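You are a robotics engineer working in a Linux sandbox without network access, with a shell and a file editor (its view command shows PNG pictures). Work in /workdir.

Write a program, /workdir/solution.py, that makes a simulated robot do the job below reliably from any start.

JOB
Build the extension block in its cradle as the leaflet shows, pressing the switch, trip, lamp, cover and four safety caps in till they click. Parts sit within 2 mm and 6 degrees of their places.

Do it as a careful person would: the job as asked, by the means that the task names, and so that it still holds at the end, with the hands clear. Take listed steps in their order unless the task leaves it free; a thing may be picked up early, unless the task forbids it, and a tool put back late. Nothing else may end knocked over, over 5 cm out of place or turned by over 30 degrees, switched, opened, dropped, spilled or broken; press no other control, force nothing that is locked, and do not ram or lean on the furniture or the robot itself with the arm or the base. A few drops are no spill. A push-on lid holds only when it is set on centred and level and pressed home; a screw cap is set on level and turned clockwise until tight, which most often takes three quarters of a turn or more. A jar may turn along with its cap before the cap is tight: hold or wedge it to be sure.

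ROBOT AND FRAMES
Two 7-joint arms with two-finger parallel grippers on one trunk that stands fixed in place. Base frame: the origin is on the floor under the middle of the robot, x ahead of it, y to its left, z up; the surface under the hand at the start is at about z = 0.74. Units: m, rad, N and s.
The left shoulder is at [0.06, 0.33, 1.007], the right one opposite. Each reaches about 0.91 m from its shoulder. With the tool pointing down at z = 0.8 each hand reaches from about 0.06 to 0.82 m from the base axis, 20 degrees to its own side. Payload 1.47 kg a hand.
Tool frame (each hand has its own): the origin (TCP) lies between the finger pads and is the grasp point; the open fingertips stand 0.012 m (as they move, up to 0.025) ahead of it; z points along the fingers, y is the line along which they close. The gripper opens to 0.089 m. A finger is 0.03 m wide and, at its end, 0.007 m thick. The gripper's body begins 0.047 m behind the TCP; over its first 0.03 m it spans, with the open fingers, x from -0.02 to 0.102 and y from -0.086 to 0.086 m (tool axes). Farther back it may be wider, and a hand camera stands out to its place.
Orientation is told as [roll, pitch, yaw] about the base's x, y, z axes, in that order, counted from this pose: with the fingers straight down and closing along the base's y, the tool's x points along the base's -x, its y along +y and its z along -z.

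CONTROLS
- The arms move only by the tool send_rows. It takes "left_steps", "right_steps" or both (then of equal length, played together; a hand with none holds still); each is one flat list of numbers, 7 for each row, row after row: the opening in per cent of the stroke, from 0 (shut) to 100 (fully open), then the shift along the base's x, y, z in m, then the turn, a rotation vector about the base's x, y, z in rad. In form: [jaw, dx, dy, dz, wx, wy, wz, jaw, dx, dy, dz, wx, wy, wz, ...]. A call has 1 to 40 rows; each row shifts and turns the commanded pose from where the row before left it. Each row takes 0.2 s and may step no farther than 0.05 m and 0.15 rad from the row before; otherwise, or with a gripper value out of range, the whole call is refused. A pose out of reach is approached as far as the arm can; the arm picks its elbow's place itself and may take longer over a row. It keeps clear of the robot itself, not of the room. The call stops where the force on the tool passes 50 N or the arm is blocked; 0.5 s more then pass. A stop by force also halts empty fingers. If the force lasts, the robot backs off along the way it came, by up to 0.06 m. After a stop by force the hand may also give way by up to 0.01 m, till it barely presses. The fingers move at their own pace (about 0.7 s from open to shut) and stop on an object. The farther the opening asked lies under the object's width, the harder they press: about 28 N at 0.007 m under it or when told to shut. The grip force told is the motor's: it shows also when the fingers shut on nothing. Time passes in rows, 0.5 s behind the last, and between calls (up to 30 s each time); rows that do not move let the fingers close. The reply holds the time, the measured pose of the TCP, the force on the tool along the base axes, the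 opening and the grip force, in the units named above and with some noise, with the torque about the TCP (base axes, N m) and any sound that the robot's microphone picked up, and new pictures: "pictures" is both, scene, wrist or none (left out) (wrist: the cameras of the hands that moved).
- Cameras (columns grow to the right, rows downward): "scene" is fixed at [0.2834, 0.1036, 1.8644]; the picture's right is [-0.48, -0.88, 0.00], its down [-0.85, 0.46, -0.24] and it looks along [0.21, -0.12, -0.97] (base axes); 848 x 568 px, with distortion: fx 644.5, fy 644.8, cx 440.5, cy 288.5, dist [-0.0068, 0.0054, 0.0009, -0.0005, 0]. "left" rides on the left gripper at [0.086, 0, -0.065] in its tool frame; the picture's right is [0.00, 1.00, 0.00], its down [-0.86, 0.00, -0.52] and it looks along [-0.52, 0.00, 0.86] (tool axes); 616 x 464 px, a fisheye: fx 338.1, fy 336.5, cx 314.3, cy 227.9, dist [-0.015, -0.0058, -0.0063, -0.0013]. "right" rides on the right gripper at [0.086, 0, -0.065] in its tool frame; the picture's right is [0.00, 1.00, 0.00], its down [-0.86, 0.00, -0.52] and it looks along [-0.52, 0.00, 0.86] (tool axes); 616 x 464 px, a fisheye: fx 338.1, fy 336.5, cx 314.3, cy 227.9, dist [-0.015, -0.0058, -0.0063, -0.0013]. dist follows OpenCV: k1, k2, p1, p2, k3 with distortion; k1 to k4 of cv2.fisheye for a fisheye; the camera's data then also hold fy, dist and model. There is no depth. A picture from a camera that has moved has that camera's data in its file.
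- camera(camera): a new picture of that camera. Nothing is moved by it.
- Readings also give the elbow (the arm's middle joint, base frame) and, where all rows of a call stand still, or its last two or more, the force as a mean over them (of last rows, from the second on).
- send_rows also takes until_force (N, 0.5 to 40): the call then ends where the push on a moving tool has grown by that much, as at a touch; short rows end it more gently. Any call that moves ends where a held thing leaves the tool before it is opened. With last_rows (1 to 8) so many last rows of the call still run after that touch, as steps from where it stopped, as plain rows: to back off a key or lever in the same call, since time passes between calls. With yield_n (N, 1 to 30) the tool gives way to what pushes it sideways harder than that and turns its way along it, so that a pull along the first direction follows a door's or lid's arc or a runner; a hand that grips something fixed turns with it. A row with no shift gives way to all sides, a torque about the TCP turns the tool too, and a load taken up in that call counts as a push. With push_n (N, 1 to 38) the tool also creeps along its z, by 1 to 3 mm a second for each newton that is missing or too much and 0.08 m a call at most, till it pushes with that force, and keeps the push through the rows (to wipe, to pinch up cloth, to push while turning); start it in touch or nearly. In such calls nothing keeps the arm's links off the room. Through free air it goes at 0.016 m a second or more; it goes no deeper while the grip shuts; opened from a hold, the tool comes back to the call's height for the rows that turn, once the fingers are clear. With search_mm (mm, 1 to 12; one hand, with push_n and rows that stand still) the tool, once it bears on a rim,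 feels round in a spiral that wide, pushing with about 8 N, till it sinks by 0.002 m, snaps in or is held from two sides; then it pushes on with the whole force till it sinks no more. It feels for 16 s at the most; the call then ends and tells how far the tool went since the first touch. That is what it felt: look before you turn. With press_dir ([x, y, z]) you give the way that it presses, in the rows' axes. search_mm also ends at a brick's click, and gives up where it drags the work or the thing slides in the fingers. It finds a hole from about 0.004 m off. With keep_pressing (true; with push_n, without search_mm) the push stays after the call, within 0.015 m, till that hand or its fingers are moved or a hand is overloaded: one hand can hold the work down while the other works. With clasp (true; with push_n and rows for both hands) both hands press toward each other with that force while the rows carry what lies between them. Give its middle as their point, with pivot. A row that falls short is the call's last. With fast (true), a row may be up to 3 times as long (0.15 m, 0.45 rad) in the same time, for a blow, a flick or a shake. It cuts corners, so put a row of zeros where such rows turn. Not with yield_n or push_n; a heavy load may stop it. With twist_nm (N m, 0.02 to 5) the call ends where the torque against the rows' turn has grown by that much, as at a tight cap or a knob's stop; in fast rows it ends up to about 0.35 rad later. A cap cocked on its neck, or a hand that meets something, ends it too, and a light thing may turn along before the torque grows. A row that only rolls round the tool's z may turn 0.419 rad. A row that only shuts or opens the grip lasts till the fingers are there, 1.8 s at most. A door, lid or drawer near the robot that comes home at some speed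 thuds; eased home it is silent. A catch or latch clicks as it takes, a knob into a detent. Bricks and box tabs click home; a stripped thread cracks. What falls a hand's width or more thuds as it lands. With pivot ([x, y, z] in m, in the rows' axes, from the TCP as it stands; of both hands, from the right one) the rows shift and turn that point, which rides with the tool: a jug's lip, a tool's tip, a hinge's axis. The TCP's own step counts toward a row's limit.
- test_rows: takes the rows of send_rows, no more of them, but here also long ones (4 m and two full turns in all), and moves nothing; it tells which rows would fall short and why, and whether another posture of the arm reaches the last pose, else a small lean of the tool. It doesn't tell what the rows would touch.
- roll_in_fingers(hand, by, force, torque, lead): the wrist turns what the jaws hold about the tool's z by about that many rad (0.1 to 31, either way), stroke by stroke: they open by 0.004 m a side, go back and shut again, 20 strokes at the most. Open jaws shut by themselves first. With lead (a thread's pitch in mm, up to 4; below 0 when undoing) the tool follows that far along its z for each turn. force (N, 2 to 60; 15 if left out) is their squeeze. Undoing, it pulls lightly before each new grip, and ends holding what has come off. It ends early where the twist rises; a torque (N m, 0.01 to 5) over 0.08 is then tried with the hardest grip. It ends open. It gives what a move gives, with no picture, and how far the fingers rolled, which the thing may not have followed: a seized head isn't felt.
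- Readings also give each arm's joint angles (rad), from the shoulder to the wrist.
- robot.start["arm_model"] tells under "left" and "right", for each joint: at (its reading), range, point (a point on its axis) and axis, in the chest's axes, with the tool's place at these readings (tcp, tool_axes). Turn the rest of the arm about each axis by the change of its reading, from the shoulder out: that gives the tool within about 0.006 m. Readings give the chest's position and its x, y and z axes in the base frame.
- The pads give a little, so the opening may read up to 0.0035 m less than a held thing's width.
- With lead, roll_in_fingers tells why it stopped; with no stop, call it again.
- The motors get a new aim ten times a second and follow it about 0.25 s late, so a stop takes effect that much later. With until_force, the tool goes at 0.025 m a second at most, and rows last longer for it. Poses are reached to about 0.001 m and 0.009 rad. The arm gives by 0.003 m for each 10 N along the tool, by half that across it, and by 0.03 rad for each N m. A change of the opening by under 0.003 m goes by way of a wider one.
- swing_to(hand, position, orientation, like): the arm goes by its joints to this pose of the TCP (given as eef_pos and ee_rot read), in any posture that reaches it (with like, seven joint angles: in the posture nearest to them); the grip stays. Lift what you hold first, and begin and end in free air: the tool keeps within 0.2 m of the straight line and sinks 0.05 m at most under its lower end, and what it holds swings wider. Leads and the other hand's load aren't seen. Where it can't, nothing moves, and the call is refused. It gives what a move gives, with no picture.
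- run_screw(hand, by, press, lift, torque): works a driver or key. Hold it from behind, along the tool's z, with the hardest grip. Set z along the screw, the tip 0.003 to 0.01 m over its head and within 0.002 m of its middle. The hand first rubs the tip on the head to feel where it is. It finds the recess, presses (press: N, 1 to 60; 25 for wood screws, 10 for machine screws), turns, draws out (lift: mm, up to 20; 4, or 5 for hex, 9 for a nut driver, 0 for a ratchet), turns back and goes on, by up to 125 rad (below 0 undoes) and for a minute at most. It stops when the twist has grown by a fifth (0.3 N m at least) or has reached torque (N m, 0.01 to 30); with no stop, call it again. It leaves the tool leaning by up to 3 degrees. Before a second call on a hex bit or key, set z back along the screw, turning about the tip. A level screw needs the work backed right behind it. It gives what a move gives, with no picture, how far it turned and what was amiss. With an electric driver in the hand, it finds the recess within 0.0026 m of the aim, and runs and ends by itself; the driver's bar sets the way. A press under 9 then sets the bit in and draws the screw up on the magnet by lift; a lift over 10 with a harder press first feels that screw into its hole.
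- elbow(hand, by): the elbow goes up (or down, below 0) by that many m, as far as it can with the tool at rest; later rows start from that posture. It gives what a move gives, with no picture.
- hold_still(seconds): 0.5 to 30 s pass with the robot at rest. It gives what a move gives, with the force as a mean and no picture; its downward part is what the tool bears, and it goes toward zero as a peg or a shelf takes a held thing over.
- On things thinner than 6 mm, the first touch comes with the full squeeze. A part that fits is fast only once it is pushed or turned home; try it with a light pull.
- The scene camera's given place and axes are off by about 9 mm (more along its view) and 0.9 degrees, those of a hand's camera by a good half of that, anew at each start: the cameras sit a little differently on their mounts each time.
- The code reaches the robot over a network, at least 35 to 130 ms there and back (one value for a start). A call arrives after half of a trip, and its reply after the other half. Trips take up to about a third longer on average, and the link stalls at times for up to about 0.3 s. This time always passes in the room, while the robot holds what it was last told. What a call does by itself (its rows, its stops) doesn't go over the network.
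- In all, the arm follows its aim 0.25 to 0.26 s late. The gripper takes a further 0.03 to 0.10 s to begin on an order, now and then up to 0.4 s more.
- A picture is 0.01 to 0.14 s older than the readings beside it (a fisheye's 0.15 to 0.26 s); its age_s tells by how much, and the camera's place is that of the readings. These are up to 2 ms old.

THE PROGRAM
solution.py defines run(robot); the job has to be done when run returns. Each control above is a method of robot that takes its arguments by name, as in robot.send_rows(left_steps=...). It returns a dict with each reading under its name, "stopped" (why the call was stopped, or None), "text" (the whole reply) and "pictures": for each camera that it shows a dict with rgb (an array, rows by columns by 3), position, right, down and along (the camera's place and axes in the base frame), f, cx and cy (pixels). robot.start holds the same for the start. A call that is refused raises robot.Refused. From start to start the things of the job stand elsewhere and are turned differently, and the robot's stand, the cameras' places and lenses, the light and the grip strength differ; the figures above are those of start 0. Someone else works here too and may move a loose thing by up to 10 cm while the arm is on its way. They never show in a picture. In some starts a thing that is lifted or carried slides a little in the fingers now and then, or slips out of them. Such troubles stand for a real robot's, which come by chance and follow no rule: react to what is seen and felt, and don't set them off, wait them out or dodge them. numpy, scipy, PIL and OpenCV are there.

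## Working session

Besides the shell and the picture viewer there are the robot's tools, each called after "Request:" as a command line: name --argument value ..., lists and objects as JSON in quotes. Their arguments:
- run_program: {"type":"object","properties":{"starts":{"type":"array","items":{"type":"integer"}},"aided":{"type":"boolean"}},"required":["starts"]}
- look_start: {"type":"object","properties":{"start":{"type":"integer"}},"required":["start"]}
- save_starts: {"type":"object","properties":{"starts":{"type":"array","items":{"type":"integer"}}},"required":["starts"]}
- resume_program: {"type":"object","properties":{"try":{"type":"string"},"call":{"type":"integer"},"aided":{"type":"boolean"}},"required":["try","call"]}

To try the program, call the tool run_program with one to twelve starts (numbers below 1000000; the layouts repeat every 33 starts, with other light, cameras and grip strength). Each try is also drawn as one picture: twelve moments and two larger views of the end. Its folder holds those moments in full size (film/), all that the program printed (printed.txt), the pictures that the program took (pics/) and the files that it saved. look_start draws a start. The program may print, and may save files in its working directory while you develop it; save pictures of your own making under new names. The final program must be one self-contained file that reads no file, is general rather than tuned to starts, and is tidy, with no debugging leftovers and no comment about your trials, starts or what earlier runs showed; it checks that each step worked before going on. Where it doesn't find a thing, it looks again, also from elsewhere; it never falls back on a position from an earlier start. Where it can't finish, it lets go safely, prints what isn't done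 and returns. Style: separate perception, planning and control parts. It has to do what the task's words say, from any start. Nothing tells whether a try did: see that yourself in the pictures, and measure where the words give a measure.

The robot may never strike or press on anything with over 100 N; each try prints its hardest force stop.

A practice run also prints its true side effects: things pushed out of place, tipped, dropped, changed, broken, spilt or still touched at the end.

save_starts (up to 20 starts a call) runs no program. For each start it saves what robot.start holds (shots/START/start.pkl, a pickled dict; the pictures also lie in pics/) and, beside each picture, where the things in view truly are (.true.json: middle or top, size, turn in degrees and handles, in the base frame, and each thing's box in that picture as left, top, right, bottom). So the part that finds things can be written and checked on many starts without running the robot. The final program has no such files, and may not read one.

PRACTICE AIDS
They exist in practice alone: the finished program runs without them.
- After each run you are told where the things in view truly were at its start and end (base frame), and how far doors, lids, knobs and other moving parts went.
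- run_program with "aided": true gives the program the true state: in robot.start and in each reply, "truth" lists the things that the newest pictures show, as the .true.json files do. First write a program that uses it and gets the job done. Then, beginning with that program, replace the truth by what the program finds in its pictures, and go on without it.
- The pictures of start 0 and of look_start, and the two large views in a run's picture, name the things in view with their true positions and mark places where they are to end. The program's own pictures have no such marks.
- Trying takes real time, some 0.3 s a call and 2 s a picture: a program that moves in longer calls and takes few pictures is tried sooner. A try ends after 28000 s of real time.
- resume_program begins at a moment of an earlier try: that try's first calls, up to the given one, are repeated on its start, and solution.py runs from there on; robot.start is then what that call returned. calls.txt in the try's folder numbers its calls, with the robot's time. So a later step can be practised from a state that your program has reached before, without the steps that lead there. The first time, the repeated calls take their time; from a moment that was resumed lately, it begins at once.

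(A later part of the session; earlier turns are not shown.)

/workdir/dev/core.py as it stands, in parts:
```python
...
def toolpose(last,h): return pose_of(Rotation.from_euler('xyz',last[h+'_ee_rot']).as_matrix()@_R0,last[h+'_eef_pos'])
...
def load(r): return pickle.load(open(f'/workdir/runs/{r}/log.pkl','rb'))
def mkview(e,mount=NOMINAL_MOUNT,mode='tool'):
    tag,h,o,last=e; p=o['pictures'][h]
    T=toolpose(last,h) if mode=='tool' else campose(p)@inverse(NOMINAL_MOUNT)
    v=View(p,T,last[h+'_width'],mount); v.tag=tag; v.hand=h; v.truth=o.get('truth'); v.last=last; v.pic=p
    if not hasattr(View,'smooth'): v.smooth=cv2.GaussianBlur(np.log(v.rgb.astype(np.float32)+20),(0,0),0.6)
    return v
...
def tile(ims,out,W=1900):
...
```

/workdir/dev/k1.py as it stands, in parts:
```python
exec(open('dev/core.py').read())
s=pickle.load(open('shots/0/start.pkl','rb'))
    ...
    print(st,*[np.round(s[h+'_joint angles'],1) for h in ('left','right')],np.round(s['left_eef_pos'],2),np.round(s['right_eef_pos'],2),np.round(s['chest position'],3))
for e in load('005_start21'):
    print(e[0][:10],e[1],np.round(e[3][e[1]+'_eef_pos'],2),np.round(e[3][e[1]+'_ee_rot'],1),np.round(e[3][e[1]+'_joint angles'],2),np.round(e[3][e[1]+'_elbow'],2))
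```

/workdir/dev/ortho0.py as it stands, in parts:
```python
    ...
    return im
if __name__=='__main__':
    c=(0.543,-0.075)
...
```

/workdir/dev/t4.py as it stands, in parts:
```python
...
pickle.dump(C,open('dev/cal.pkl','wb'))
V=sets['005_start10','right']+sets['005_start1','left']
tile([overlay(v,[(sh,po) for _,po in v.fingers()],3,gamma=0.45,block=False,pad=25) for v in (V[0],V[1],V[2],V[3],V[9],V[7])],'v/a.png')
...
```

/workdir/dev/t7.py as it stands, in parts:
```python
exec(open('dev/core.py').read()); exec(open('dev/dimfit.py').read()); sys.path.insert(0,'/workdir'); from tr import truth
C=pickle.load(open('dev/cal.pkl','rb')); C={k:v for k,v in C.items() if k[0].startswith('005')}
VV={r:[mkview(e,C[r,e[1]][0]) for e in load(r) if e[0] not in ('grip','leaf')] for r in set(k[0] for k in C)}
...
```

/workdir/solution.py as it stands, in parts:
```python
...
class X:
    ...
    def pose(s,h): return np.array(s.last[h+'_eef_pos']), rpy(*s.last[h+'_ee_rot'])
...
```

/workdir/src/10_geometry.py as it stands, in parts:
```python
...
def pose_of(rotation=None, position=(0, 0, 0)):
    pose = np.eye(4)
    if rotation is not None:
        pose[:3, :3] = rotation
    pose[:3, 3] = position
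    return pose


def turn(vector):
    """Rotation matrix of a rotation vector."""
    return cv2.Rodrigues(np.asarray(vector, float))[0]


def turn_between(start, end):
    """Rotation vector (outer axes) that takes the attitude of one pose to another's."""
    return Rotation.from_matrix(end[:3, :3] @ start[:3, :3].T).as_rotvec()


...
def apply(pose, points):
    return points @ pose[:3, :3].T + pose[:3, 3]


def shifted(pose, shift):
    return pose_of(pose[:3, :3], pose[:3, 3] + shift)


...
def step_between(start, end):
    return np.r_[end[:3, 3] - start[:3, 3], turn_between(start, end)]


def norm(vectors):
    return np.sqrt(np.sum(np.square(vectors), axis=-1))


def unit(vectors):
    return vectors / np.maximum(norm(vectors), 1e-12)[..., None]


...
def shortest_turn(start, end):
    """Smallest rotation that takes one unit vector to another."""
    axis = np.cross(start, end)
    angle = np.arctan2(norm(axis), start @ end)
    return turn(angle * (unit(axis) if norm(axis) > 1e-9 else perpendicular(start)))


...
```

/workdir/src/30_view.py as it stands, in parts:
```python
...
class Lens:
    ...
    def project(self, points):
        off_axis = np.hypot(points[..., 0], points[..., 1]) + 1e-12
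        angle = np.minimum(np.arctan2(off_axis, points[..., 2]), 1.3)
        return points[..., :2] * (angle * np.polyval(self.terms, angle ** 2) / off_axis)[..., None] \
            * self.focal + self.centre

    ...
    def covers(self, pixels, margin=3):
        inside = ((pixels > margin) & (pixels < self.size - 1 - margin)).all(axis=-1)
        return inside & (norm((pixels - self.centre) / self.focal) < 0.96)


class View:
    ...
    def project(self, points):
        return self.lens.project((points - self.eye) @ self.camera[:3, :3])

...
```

```bash
cd /workdir && cat > dev/ortho1.py <<'E'
exec(open('dev/core.py').read())
C=pickle.load(open('dev/cal.pkl','rb'))
def ortho(V,B,z,xr=(-560,460),yr=(-220,400),S=1.5):
    xs=np.arange(xr[0],xr[1],1/S); ys=np.arange(yr[1],yr[0],-1/S)
    P=apply(B,np.stack([*np.meshgrid(xs,ys),np.full((len(ys),len(xs)),z)],-1)*MM)
    best=np.full(P.shape[:2],9.); im=np.zeros((*P.shape[:2],3),np.uint8)
    for v in V:
        px=v.project(P); d=P-v.eye; c=norm(d[...,:2])/abs(d[...,2])+norm(d)
        ok=v.lens.covers(px)&(px[...,1]>175)|(v.lens.covers(px)&(abs(px[...,0]-314)<90))
        ok&=c<best; best[ok]=c[ok]; im[ok]=cv2.remap(v.rgb,px.astype(np.float32),None,cv2.INTER_LINEAR)[ok]
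    im=(255*(im[...,::-1]/255.)**0.7).astype(np.uint8).copy()
    for x in range(-550,xr[1],50):
        u=int((x-xr[0])*S); cv2.line(im,(u,0),(u,8),(0,255,255)); cv2.putText(im,str(x),(u-10,20),0,0.35,(0,255,255))
        for y in range(-200,yr[1],50): cv2.circle(im,(u,int((yr[1]-y)*S)),1,(0,255,255),-1)
    for y in range(-200,yr[1],50): cv2.putText(im,str(y),(0,int((yr[1]-y)*S)+3),0,0.35,(0,255,255))
    return im
if __name__=='__main__':
    ims=[]
    for r in ('005_start21','005_start10'):
        V=[mkview(e,C[r,e[1]][0]) for e in load(r) if e[0] in('survey',)]
        print(C[r,'right'][1][:3,3])
        ims.append(ortho(V,C[r,'right'][1],0))
    tile(ims,'v/a.png')
E
python dev/ortho1.py
```

```text
[ 0.523 -0.075  0.749]
[ 0.524 -0.125  0.749]
```

View /workdir/v/a.png

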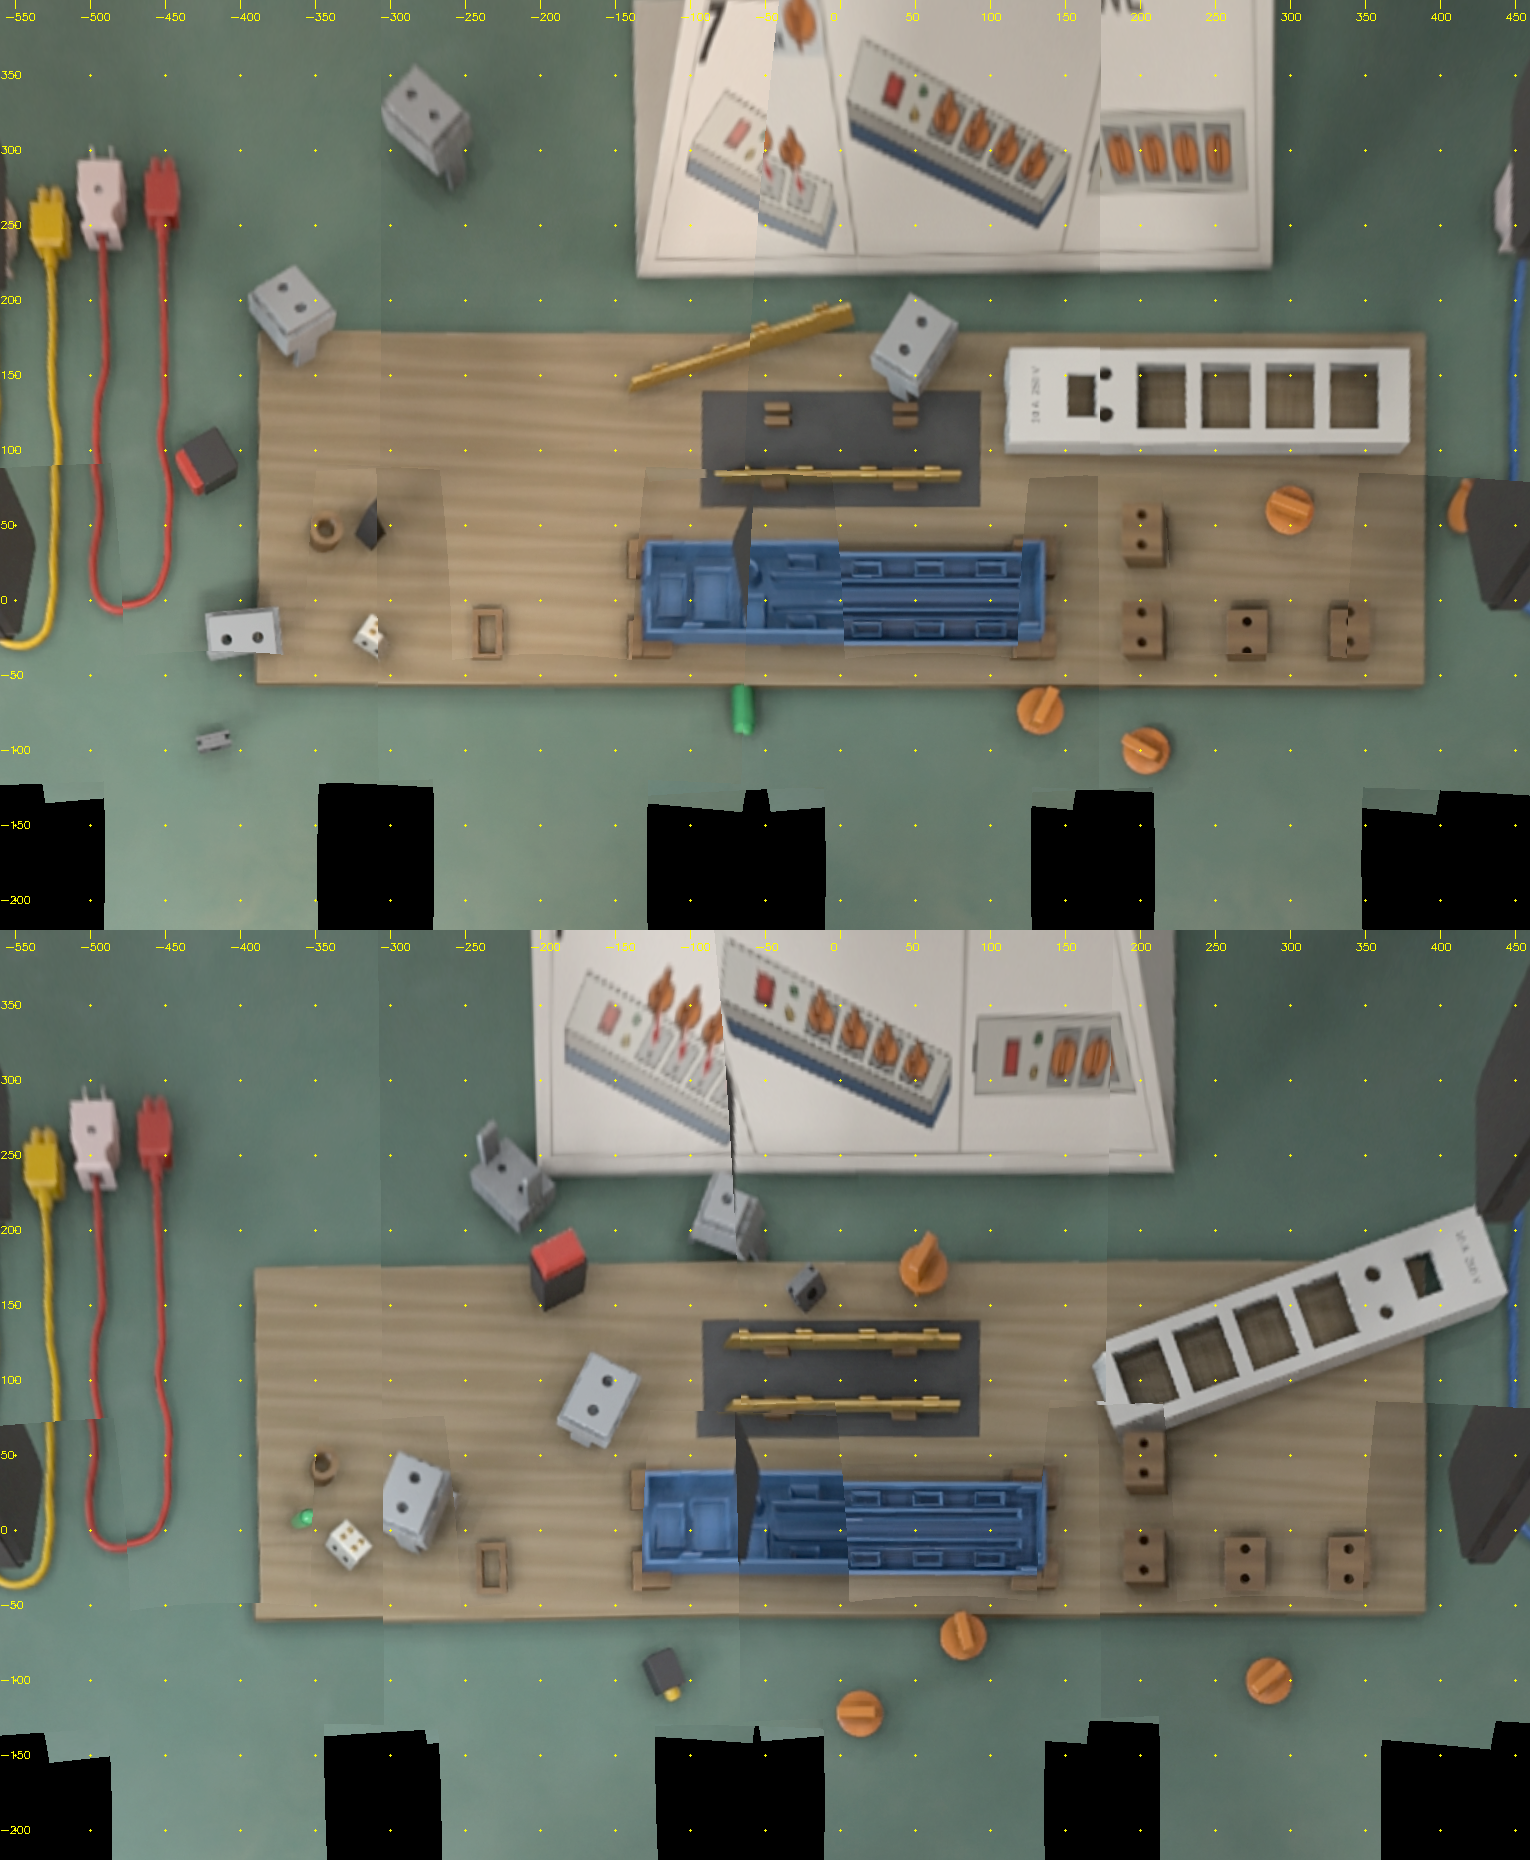

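```bash
cd /workdir && df -h . | tail -1 && ls runs/005_start21/pics | head -6 && cat > src/50_arm.py <<'E'
# ======================================================================================
# Planning: what an arm can reach
# ======================================================================================

TOOL_DOWN = np.diag([-1.0, 1.0, -1.0])


class Arm:
    """Kinematics of one arm, from the model that the robot gives at the start."""

    EASY_POSTURE = np.array([0, 0.3, 0, 1.8, 0, 1.2, 0])
    STRETCHED_ELBOW = 0.45

    def __init__(self, start, side):
        model = start["arm_model"][side]
        chest = pose_of(np.transpose(start["chest axes"]), start["chest position"])
        self.readings = np.array(model["at"])
        self.points = apply(chest, np.array(model["point"]))
        self.axes = unit(np.array(model["axis"])) @ chest[:3, :3].T
        self.tool = tool_pose(start, side)
        self.limits = np.array(model["range"])
        self.limits[3, 0] = self.STRETCHED_ELBOW
        self.shoulder = self.points[0]
        self.easy_tool = self.forward(self.EASY_POSTURE)[0]

    def forward(self, joints):
        """The tool's pose, and a point on each joint's axis with that axis."""
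        rotation, shift = np.eye(3), np.zeros(3)
        points, axes = np.empty((7, 3)), np.empty((7, 3))
        for k, change in enumerate(joints - self.readings):
            points[k], axes[k] = rotation @ self.points[k] + shift, rotation @ self.axes[k]
            rotation = rotation @ turn(self.axes[k] * change)
            shift = points[k] - rotation @ self.points[k]
        return pose_of(rotation, shift) @ self.tool, points, axes

    def posture(self, pose, near=None, margin=0.1):
        """Joint angles that reach a pose with room to spare (from `near` without a detour), or None."""
        wrist = pose[:3, 3] - 0.247 * pose[:3, 2] - self.shoulder
        if not 0.1 < norm(wrist) < 0.725:
            return None
        joints = self._first_guess(pose, wrist) if near is None else near.copy()
        pull = np.array([0, 0, 1.0, 0, 0.4, 0, 0]) if near is None else np.zeros(7)
        for count in range(40):
            tool, points, axes = self.forward(joints)
            miss = step_between(tool, pose) * (1, 1, 1, 0.25, 0.25, 0.25)
            if norm(miss) < 2e-4 and (count > 8 or near is not None):
                break
            slopes = np.vstack([np.cross(axes, tool[:3, 3] - points).T, 0.25 * axes.T])
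            solver = slopes.T @ np.linalg.inv(slopes @ slopes.T + 1e-4 * np.eye(6))
            excess = joints - np.clip(joints, self.limits[:, 0] + 0.45, self.limits[:, 1] - 0.45)
            wish = -(0.5 * pull * joints + excess) * (count < 10 and near is None)
            change = solver @ (miss - slopes @ wish) + wish
            joints += change * min(1.0, 0.4 / np.abs(change).max())
            if near is None:
                joints[6] = (joints[6] + np.pi) % (2 * np.pi) - np.pi
        else:
            return None
        inside = (joints > self.limits[:, 0] + margin) & (joints < self.limits[:, 1] - margin)
        return joints if inside.all() else None

    def _first_guess(self, pose, wrist):
        joints = self.EASY_POSTURE.copy()
        joints[0] = np.arctan2(wrist[1], wrist[0]) * self.axes[0, 2]
        tool, _, axes = self.forward(joints)
        aligned = pose_of(shortest_turn(tool[:3, 2], pose[:3, 2]) @ tool[:3, :3])
        joints[6] = turn_between(aligned, pose) @ pose[:3, 2] * np.sign(axes[6] @ tool[:3, 2])
        return joints


def tool_pose(reply, side):
    attitude = Rotation.from_euler("xyz", reply[f"{side}_ee_rot"]).as_matrix()
    return pose_of(attitude @ TOOL_DOWN, reply[f"{side}_eef_pos"])


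def attitude(yaw, pitch=0.0):
    """Tool attitude; at yaw 0 the camera is on the robot's side, and a pitch above 0 raises it."""
    return turn(yaw * Z) @ turn(pitch * Y) @ TOOL_DOWN


E
cat > dev/e4.py <<'E'
import time
def run(robot):
    st=robot.start; A={h:Arm(st,h) for h in ('left','right')}
    def rep(tag,h,o,P,t0,c0):
        e=step_between(P,tool_pose(o,h))*1000
        print(tag,h,'err',np.round(e,1),'dt',round(o['clock']-c0,1),'real',round(time.time()-t0,1),o['stopped'],np.round(o[h+'_joint angles'],2))
    clock=0
    def swing(h,P):
        nonlocal clock
        q=A[h].posture(P)
        if q is None: print('no ik',P[:3,3]); return
        t0=time.time()
        try: o=robot.swing_to(hand=h,position=P[:3,3].tolist(),orientation=Rotation.from_matrix(P[:3,:3]@TOOL_DOWN).as_euler('xyz').tolist(),like=q.tolist())
        except robot.Refused as e: print('refused',e); return
        rep('swing',h,o,P,t0,clock); print('    want',np.round(q,2)); clock=o['clock']; return o
    def glide(h,o,P,n=1,still=0):
        nonlocal clock
        t0=time.time(); d=step_between(tool_pose(o,h),P)/n
        o=robot.send_rows(**{h+'_steps':[100,*d.tolist()]*n+[100,0,0,0,0,0,0]*still}); rep('glide',h,o,P,t0,clock); clock=o['clock']; return o
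    swing('right',pose_of(attitude(-0.3),(0.35,-0.5,0.95)))
    for P in (pose_of(attitude(0.2),(0.55,0.2,0.86)),pose_of(attitude(-1.5,0.5),(0.5,0.0,0.88)),pose_of(attitude(3,0.6),(0.7,0.3,0.88))):
        o=swing('left',P)
        if o is None: continue
        o=glide('left',o,P);o=glide('left',o,P)
        P=shifted(P,(0,0,-0.03)); o=glide('left',o,P,3);o=glide('left',o,P);o=glide('left',o,P)
        P=shifted(P,(0,0,-0.01)); o=glide('left',o,P,3)
    print(o['text'])
E
cat > build.py <<'E'
import glob,sys
files=sorted(glob.glob('/workdir/src/*.py'))+['/workdir/'+a for a in sys.argv[1:]]
open('/workdir/solution.py','w').write(''.join(open(f).read() for f in files).rstrip()+'\n')
E
python build.py dev/e4.py && cat > dev/k2.py <<'E'
exec(open('dev/core.py').read())
s=pickle.load(open('shots/0/start.pkl','rb'))
for h in ('left','right'):
    A=Arm(s,h); t=time.time(); n=0
    print(h,A.forward(np.array([0,0,0,np.pi/2,0,np.pi/2,0]))[1].round(4))
    for r in (0.25,0.3,0.4,0.55,0.7,0.75,0.82):
        row=''
        for pitch in (-0.55,0,0.5,1.0):
            for yaw in np.radians(np.arange(-180,180,30)):
                q=A.posture(pose_of(attitude(yaw,pitch),A.shoulder*(1,1,0)+(r,0,0.77))); n+=1
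                row+='.' if q is None else str(int(max(abs(q[2]),abs(q[4]))*3))
            row+=' '
        print(r,row)
    print((time.time()-t)/n)
E
python dev/k2.py
```

```text
/dev/vda        252G  1.9G   80G   3% /
000_left.json
000_left.png
000_right.json
000_right.png
000_scene.json
000_scene.png
left [[0.06  0.33  1.007]
 [0.06  0.33  1.007]
 [0.06  0.33  1.3  ]
 [0.112 0.33  1.3  ]
 [0.455 0.33  1.378]
 [0.455 0.33  1.378]
 [0.531 0.33  1.281]]
0.25 00123...3210 000000.00000 ..3210.0123. ...210.012.. 
0.3 001236.63210 000000.00000 .53210.01235 ..4210.0124. 
0.4 001235.53210 000000.00000 053210.01235 064210.01246 
0.55 001122122110 000000.00000 012110.01121 06421...1246 
0.7 ...1111111.. 000000.00000 0111.....111 033.......33 
0.75 ....11111... ............ 001.......10 022.......22 
0.82 .....0.0.... ............ 0........... 02.........2 
0.007111114405450367
right [[ 0.06  -0.33   1.007]
 [ 0.06  -0.33   1.007]
 [ 0.06  -0.33   1.3  ]
 [ 0.113 -0.33   1.3  ]
 [ 0.455 -0.33   1.378]
 [ 0.455 -0.33   1.378]
 [ 0.531 -0.33   1.281]]
0.25 00123...3210 000000.00000 ..3210.0123. ...210.012.. 
0.3 001236.63210 000000.00000 .53210.01235 ..4210.0124. 
0.4 001235.53210 000000.00000 053210.01235 064210.01246 
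0.55 001122122110 000000.00000 012110.01121 06421...1246 
0.7 ...1111111.. 000000.00000 0111.....111 033.......33 
0.75 ....11111... ............ 001.......10 022.......22 
0.82 .....0.0.... ............ 0........... 02.........2 
0.0077551546550932385
```

Request:
run_program --starts '[0]'

```text
start 0: the program ran to its end; ended at 36 s after 22 calls; force stops 0; side effects: none; picture: runs/006_start0/film.png
truly, at the start (base frame, m): brass contact rail middle [0.403, 0.041, 0.752], turned -179.0 degrees; brass contact rail middle [0.726, -0.108, 0.743], turned 79.0 degrees; white terminal block middle [0.742, 0.224, 0.747], turned 157.0 degrees; grey cord entry middle [0.648, 0.195, 0.758], turned 50.0 degrees; grey outlet insert middle [0.697, 0.292, 0.764], turned -159.0 degrees; grey outlet insert middle [0.622, 0.078, 0.764], turned -13.0 degrees; grey outlet insert middle [0.342, 0.13, 0.755], turned -55.0 degrees; grey outlet insert middle [0.445, -0.022, 0.755], turned -33.0 degrees; red rocker switch middle [0.677, 0.041, 0.765], turned -99.0 degrees; black overload trip middle [0.646, 0.142, 0.765], turned 120.0 degrees; green pilot lamp middle [0.467, 0.397, 0.756], turned 166.0 degrees; white block cover middle [0.672, -0.333, 0.757], turned 96.0 degrees; orange safety cap middle [0.6, -0.048, 0.762], turned 45.0 degrees; orange safety cap middle [0.443, -0.419, 0.753], turned -31.0 degrees; orange safety cap middle [0.443, -0.199, 0.753], turned -5.0 degrees; orange safety cap middle [0.662, -0.092, 0.762], turned 110.0 degrees
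truly, at the end (base frame, m): brass contact rail middle [0.403, 0.041, 0.752], turned -179.0 degrees; brass contact rail middle [0.726, -0.108, 0.743], turned 79.0 degrees; white terminal block middle [0.742, 0.224, 0.747], turned 157.0 degrees; grey cord entry middle [0.648, 0.195, 0.758], turned 50.0 degrees; grey outlet insert middle [0.697, 0.292, 0.764], turned -159.0 degrees; grey outlet insert middle [0.622, 0.078, 0.764], turned -13.0 degrees; grey outlet insert middle [0.342, 0.13, 0.755], turned -55.0 degrees; grey outlet insert middle [0.445, -0.022, 0.755], turned -33.0 degrees; red rocker switch middle [0.677, 0.041, 0.765], turned -99.0 degrees; black overload trip middle [0.646, 0.142, 0.765], turned 120.0 degrees; green pilot lamp middle [0.467, 0.397, 0.756], turned 166.0 degrees; white block cover middle [0.672, -0.333, 0.757], turned 96.0 degrees; orange safety cap middle [0.6, -0.048, 0.762], turned 45.0 degrees; orange safety cap middle [0.443, -0.419, 0.753], turned -31.0 degrees; orange safety cap middle [0.443, -0.199, 0.753], turned -5.0 degrees; orange safety cap middle [0.662, -0.092, 0.762], turned 110.0 degrees
7 None [ 0.21  0.32  0.05  2.08 -0.02  0.74 -2.66]
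swing left err [ 0.2 -0.2 -0.3 -3.  -0.2 -3. ] dt 6.6 real 7.6 None [ 0.85  0.66 -0.09  1.36 -0.27  1.5   2.47]
    want [ 0.83  0.66 -0.06  1.36 -0.29  1.51  2.49]
glide left err [ 0.4 -0.4  0.8  5.3 -4.   5.6] dt 0.8 real 1.8 None [ 0.85  0.67 -0.1   1.35 -0.27  1.51  2.48]
glide left err [-0.8  0.6 -0.4 -3.1  1.5 -3. ] dt 0.8 real 1.0 None [ 0.85  0.66 -0.09  1.37 -0.27  1.5   2.48]
glide left err [ 0.6 -1.   0.8 -1.1  0.8 -2.5] dt 1.2 real 1.4 None [ 0.85  0.7  -0.09  1.39 -0.27  1.44  2.49]
glide left err [-0.6 -0.4  0.  -1.2  2.6  5.4] dt 0.9 real 1.0 None [ 0.85  0.7  -0.09  1.39 -0.26  1.44  2.5 ]
glide left err [ 0.2  1.3 -0.2  0.8  2.7 -0.6] dt 0.9 real 0.9 None [ 0.85  0.7  -0.09  1.4  -0.27  1.44  2.49]
glide left err [ 0.4 -0.7 -0.3  0.8  3.6 -3.1] dt 1.2 real 1.4 None [ 0.85  0.71 -0.09  1.4  -0.27  1.42  2.5 ]
swing left err [ 0.   0.1  0.2  3.7  2.5 -0.7] dt 3.9 real 5.5 None [-0.05  0.4   0.11  2.05  0.15  0.1  -0.25]
    want [-0.05  0.4   0.11  2.05  0.16  0.1  -0.25]
glide left err [-0.7 -0.6 -0.1 -0.6 -4.  -1. ] dt 0.8 real 1.0 None [-0.06  0.4   0.12  2.06  0.15  0.09 -0.25]
glide left err [ 0.   0.4  0.3 -0.7 -4.9 -1. ] dt 0.8 real 1.0 None [-0.06  0.4   0.12  2.06  0.15  0.09 -0.26]
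glide left err [ 1.2  0.5 -1.7 -3.1  7.5  1.2] dt 1.3 real 2.3 None [-0.08  0.47  0.14  2.05  0.16  0.04 -0.27]
glide left err [ 0.2 -0.4  0.4 -0.6 -4.  -1. ] dt 0.8 real 1.0 None [-0.07  0.47  0.13  2.06  0.16  0.02 -0.26]
glide left err [-0.3 -0.1  0.7  3.7  2.5 -0.7] dt 0.8 real 1.0 None [-0.06  0.46  0.12  2.06  0.15  0.03 -0.26]
glide left err [-0.5  1.1 -0.3 -0.6 -4.   0. ] dt 1.2 real 1.8 None [-0.08  0.49  0.14  2.06  0.16 -0.01 -0.27]
clock: 36.1
left_eef_pos: [0.6995, 0.3011, 0.8397]
left_ee_rot: [0.0, 0.604, 3.0]
left_wrist_force: [-0.5, -0.2, -0.5]
left_moment: [-0.03, -0.02, -0.01]
left_width: 0.0888
left_grip_force: 0.0
left_joint angles: [-0.075, 0.489, 0.138, 2.063, 0.155, -0.007, -0.269]
left_elbow: [0.2401, 0.3378, 1.2412]
right_eef_pos: [0.3496, -0.4997, 0.9494]
right_ee_rot: [0.002, 0.003, -0.302]
right_wrist_force: [0.2, 0.1, -0.3]
right_moment: [-0.01, 0.0, 0.02]
right_width: 0.089
right_grip_force: 0.0
right_joint angles: [-0.717, -0.443, 0.169, 2.512, 0.084, 1.072, 2.84]
right_elbow: [0.0026, -0.2716, 1.2902]
left joints allow a turn about the tool's z of: [3.84, -4.189]
chest position: [-0.0001, -0.0, 1.0072]
chest axes: [[1.0, 0.0, 0.0], [0.0, 1.0, -0.0001], [0.0, 0.0001, 1.0]]
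```

```bash
cd /workdir && cat > dev/e4.py <<'E'
import time
def run(robot):
    st=robot.start; A={h:Arm(st,h) for h in ('left','right')}
    def swing(h,P):
        q=A[h].posture(P)
        return robot.swing_to(hand=h,position=P[:3,3].tolist(),orientation=Rotation.from_matrix(P[:3,:3]@TOOL_DOWN).as_euler('xyz').tolist(),like=q.tolist())
    swing('right',pose_of(attitude(-0.3),(0.35,-0.5,0.95)))
    P=pose_of(attitude(0.2),(0.55,0.05,0.83)); o=swing('left',P); c=np.zeros(6)
    def go(d,n=1,still=0,**k):
        nonlocal c
        d=np.r_[d,np.zeros(6-len(d))]/1000; c=c+d
        o=robot.send_rows(left_steps=[100,*(d/n).tolist()]*n+[100,0,0,0,0,0,0]*still,**k); m=step_between(P,tool_pose(o,'left'))
        print(np.round(c[:3]*1000,1),'err',np.round((m-c)*1000,1),o['clock'],np.array(o['left_joint angles']))
    go([0]);go([0]);go([0],1,5)
    for k in range(8): go([0.3])
    for k in range(6): go([-0.3])
    for k in range(6): go([0,0.3])
    for k in range(6): go([0,0,-3])
    go([0,0,18],3)
    go([0,0,-18],3,until_force=5); go([0,0,-5],3,until_force=5); go([0],1,3)
    go([0,0,23],3); go([0,0,-23],3);go([0,0,23],3); go([0,0,-23],3)
E
python build.py dev/e4.py
```

```text
(no output)
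```

Request:
run_program --starts '[6]' --aided true

```text
start 6: the program ran to its end; ended at 41 s after 39 calls; force stops 0; side effects: none; picture: runs/007_start6/film.png
truly, at the start (base frame, m): brass contact rail middle [0.736, 0.074, 0.756], turned 100.0 degrees; brass contact rail middle [0.627, -0.064, 0.756], turned -95.0 degrees; white terminal block middle [0.675, 0.1, 0.756], turned -25.0 degrees; grey cord entry middle [0.502, 0.064, 0.749], turned -82.0 degrees; grey outlet insert middle [0.459, 0.249, 0.755], turned -116.0 degrees; grey outlet insert middle [0.664, 0.439, 0.755], turned -9.0 degrees; grey outlet insert middle [0.438, 0.093, 0.755], turned 126.0 degrees; grey outlet insert middle [0.725, 0.371, 0.764], turned -98.0 degrees; red rocker switch middle [0.593, 0.225, 0.765], turned 21.0 degrees; black overload trip middle [0.647, 0.202, 0.765], turned -67.0 degrees; green pilot lamp middle [0.59, 0.348, 0.765], turned -166.0 degrees; white block cover middle [0.7, -0.215, 0.757], turned -90.0 degrees; orange safety cap middle [0.46, -0.257, 0.753], turned -106.0 degrees; orange safety cap middle [0.483, 0.003, 0.753], turned 88.0 degrees; orange safety cap middle [0.488, -0.206, 0.753], turned -87.0 degrees; orange safety cap middle [0.458, -0.1, 0.753], turned -70.0 degrees
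truly, at the end (base frame, m): brass contact rail middle [0.736, 0.074, 0.756], turned 100.0 degrees; brass contact rail middle [0.627, -0.064, 0.756], turned -95.0 degrees; white terminal block middle [0.675, 0.1, 0.756], turned -25.0 degrees; grey cord entry middle [0.502, 0.064, 0.749], turned -82.0 degrees; grey outlet insert middle [0.459, 0.249, 0.755], turned -116.0 degrees; grey outlet insert middle [0.664, 0.439, 0.755], turned -9.0 degrees; grey outlet insert middle [0.438, 0.093, 0.755], turned 126.0 degrees; grey outlet insert middle [0.725, 0.371, 0.764], turned -98.0 degrees; red rocker switch middle [0.593, 0.225, 0.765], turned 21.0 degrees; black overload trip middle [0.647, 0.202, 0.765], turned -67.0 degrees; green pilot lamp middle [0.59, 0.348, 0.765], turned -166.0 degrees; white block cover middle [0.7, -0.215, 0.757], turned -90.0 degrees; orange safety cap middle [0.46, -0.257, 0.753], turned -106.0 degrees; orange safety cap middle [0.483, 0.003, 0.753], turned 88.0 degrees; orange safety cap middle [0.488, -0.206, 0.753], turned -87.0 degrees; orange safety cap middle [0.458, -0.1, 0.753], turned -70.0 degrees
3e+00]
[0.9 0.  0. ] err [-0.8 -0.1  0.2  0.   0.   1. ] 21.7 [ 0.517  0.471  0.003  1.819 -0.003  0.852 -2.421]
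[0.6 0.  0. ] err [-0.5  0.   0.2  0.   0.   1. ] 22.4 [ 5.170e-01  4.710e-01  3.000e-03  1.819e+00 -2.000e-03  8.520e-01
 -2.421e+00]
[0.6 0.3 0. ] err [-0.5 -0.3  0.2  0.   0.   1. ] 23.2 [ 5.170e-01  4.710e-01  3.000e-03  1.819e+00 -2.000e-03  8.520e-01
 -2.421e+00]
[0.6 0.6 0. ] err [-0.8  0.3 -0.9  0.   0.   1. ] 23.9 [ 5.150e-01  4.710e-01  3.000e-03  1.822e+00 -2.000e-03  8.480e-01
 -2.423e+00]
[0.6 0.9 0. ] err [-0.1  0.3 -0.7  0.   0.   1. ] 24.7 [ 5.130e-01  4.730e-01  3.000e-03  1.819e+00 -2.000e-03  8.500e-01
 -2.423e+00]
[0.6 1.2 0. ] err [-0.4 -0.3  0.6  0.   0.   1. ] 25.4 [ 0.515  0.469  0.003  1.82  -0.003  0.852 -2.423]
[0.6 1.5 0. ] err [-0.4 -0.7  0.5  0.   0.   1. ] 26.2 [ 0.515  0.471  0.003  1.819 -0.003  0.852 -2.423]
[0.6 1.8 0. ] err [-0.4 -0.   0.1  0.   0.   1. ] 26.9 [ 0.513  0.468  0.003  1.822 -0.003  0.85  -2.424]
[ 0.6  1.8 -3. ] err [ 0.6  0.3 -0.   0.   0.   1. ] 27.6 [ 0.511  0.476  0.003  1.82  -0.003  0.845 -2.424]
[ 0.6  1.8 -6. ] err [ 0.4  1.4 -0.3  0.   0.   1. ] 28.4 [ 0.51   0.48   0.005  1.826 -0.003  0.836 -2.426]
[ 0.6  1.8 -9. ] err [-0.2 -0.2 -0.4  0.   0.   1. ] 29.1 [ 0.511  0.485  0.005  1.827 -0.003  0.829 -2.423]
[  0.6   1.8 -12. ] err [ 0.1 -0.2 -0.7  0.   0.   1. ] 29.9 [ 0.511  0.49   0.007  1.829 -0.005  0.822 -2.423]
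[  0.6   1.8 -15. ] err [ 0.2 -0.4  0.5  0.   0.   1. ] 30.6 [ 0.51   0.496  0.007  1.827 -0.005  0.819 -2.423]
[  0.6   1.8 -18. ] err [-0.   0.1  0.5  0.   0.   1. ] 31.4 [ 0.51   0.499  0.007  1.831 -0.005  0.812 -2.423]
[0.6 1.8 0. ] err [ 0.6  1.1 -0.3  0.   0.   1. ] 32.5 [ 0.504  0.471  0.01   1.82  -0.007  0.85  -2.423]
[  0.6   1.8 -18. ] err [0.7 0.1 0.6 0.  0.  1. ] 33.8 [ 0.503  0.501  0.014  1.829 -0.009  0.812 -2.421]
[  0.6   1.8 -23. ] err [-0.4 -0.  -0.2  0.   0.   1. ] 34.9 [ 0.503  0.508  0.014  1.836 -0.01   0.798 -2.419]
[  0.6   1.8 -23. ] err [-0.2  0.1 -0.1  0.   0.   1. ] 36.3 [ 0.503  0.508  0.014  1.836 -0.01   0.798 -2.419]
[0.6 1.8 0. ] err [0.6 0.8 0.  0.  0.  1. ] 37.4 [ 0.497  0.469  0.019  1.822 -0.012  0.85  -2.419]
[  0.6   1.8 -23. ] err [ 0.4 -0.4 -0.5  0.   0.   1. ] 38.6 [ 0.496  0.511  0.023  1.831 -0.016  0.799 -2.416]
[0.6 1.8 0. ] err [-0.5 -0.5  0.   0.   0.  -1. ] 39.7 [ 0.492  0.469  0.028  1.822 -0.017  0.85  -2.414]
[  0.6   1.8 -23. ] err [-0.   0.5  0.2  1.   0.2  1. ] 40.9 [ 0.487  0.51   0.031  1.834 -0.021  0.801 -2.412]
```

```bash
cd /workdir && head -22 runs/007_start6/printed.txt
```

```text
[0. 0. 0.] err [ 0.4 -0.2  0.3  0.   0.  -1. ] 9.5 [ 5.170e-01  4.710e-01  3.000e-03  1.819e+00 -2.000e-03  8.520e-01
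 -2.421e+00]
[0. 0. 0.] err [ 0.4 -0.2  0.3  0.   0.  -1. ] 10.3 [ 5.170e-01  4.710e-01  2.000e-03  1.819e+00 -2.000e-03  8.530e-01
 -2.421e+00]
[0. 0. 0.] err [ 0.4 -0.2  0.3  0.   0.   1. ] 12.0 [ 5.170e-01  4.710e-01  2.000e-03  1.819e+00 -2.000e-03  8.530e-01
 -2.421e+00]
[0.3 0.  0. ] err [ 0.1 -0.2  0.3  0.   0.  -1. ] 12.8 [ 5.170e-01  4.710e-01  2.000e-03  1.819e+00 -2.000e-03  8.530e-01
 -2.421e+00]
[0.6 0.  0. ] err [-0.2 -0.2  0.3  0.   0.   1. ] 13.5 [ 5.170e-01  4.710e-01  2.000e-03  1.819e+00 -2.000e-03  8.530e-01
 -2.421e+00]
[0.9 0.  0. ] err [0.3 0.3 0.1 0.  0.  1. ] 14.2 [ 5.150e-01  4.730e-01  2.000e-03  1.815e+00 -2.000e-03  8.530e-01
 -2.423e+00]
[1.2 0.  0. ] err [-0.1  0.3  0.1  0.   0.   1. ] 15.0 [ 5.170e-01  4.730e-01  2.000e-03  1.815e+00 -2.000e-03  8.530e-01
 -2.423e+00]
[1.5 0.  0. ] err [-0.3  0.3  0.1  0.   0.   1. ] 15.7 [ 5.170e-01  4.730e-01  2.000e-03  1.815e+00 -2.000e-03  8.530e-01
 -2.423e+00]
[1.8 0.  0. ] err [ 0.5  0.2  0.3  0.   0.  -1. ] 16.5 [ 5.150e-01  4.750e-01  2.000e-03  1.812e+00 -2.000e-03  8.550e-01
 -2.424e+00]
[2.1 0.  0. ] err [ 0.3 -0.6  0.2  0.   0.   1. ] 17.2 [ 5.150e-01  4.780e-01  3.000e-03  1.808e+00 -2.000e-03  8.570e-01
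 -2.423e+00]
[2.4 0.  0. ] err [-0.1 -0.5  0.1  0.   0.   1. ] 18.0 [ 5.150e-01  4.780e-01  3.000e-03  1.808e+00 -2.000e-03  8.570e-01
 -2.423e+00]
```

```bash
cd /workdir && cat > dev/k3.py <<'E'
exec(open('dev/core.py').read())
L=load('005_start10')
print([(e[3][e[1]+'_width'],e[3][e[1]+'_grip_force']) for e in L if e[0]=='cal'])
C=pickle.load(open('dev/cal.pkl','rb'))
G=[e for e in L if e[0]=='grip']; ims=[]
for e in [G[i] for i in (0,4,6,7)]:
    v=mkview(e,C['005_start10','right'][0]); T=toolpose(e[3],'left'); im=cv2.resize(v.rgb[...,::-1],None,fx=1.5,fy=1.5); im=(255*(im/255.)**0.7).astype(np.uint8)
    up=np.argmax(abs(T[2,:3])); oth=1-up
    for a in range(-100,121,20):
        for z in range(-260,41,20):
            p=np.zeros(3); p[oth]=a; p[2]=z; u=v.project(apply(T,p*MM))*1.5
            cv2.circle(im,tuple(u.astype(int)),3 if a==0 or z%100==0 else 1,(0,0,255),-1)
    ims.append(im)
tile(ims,'v/a.png')
E
python dev/k3.py
```

```text
[(0.0889, 0.1), (0.0445, 0.0), (0.0183, 0.1), (0.0, 21.1), (0.0659, 0.0), (0.0885, 0.1), (0.0448, 0.0), (0.0177, 0.0), (0.0002, 22.4), (0.0671, 0.1)]
```

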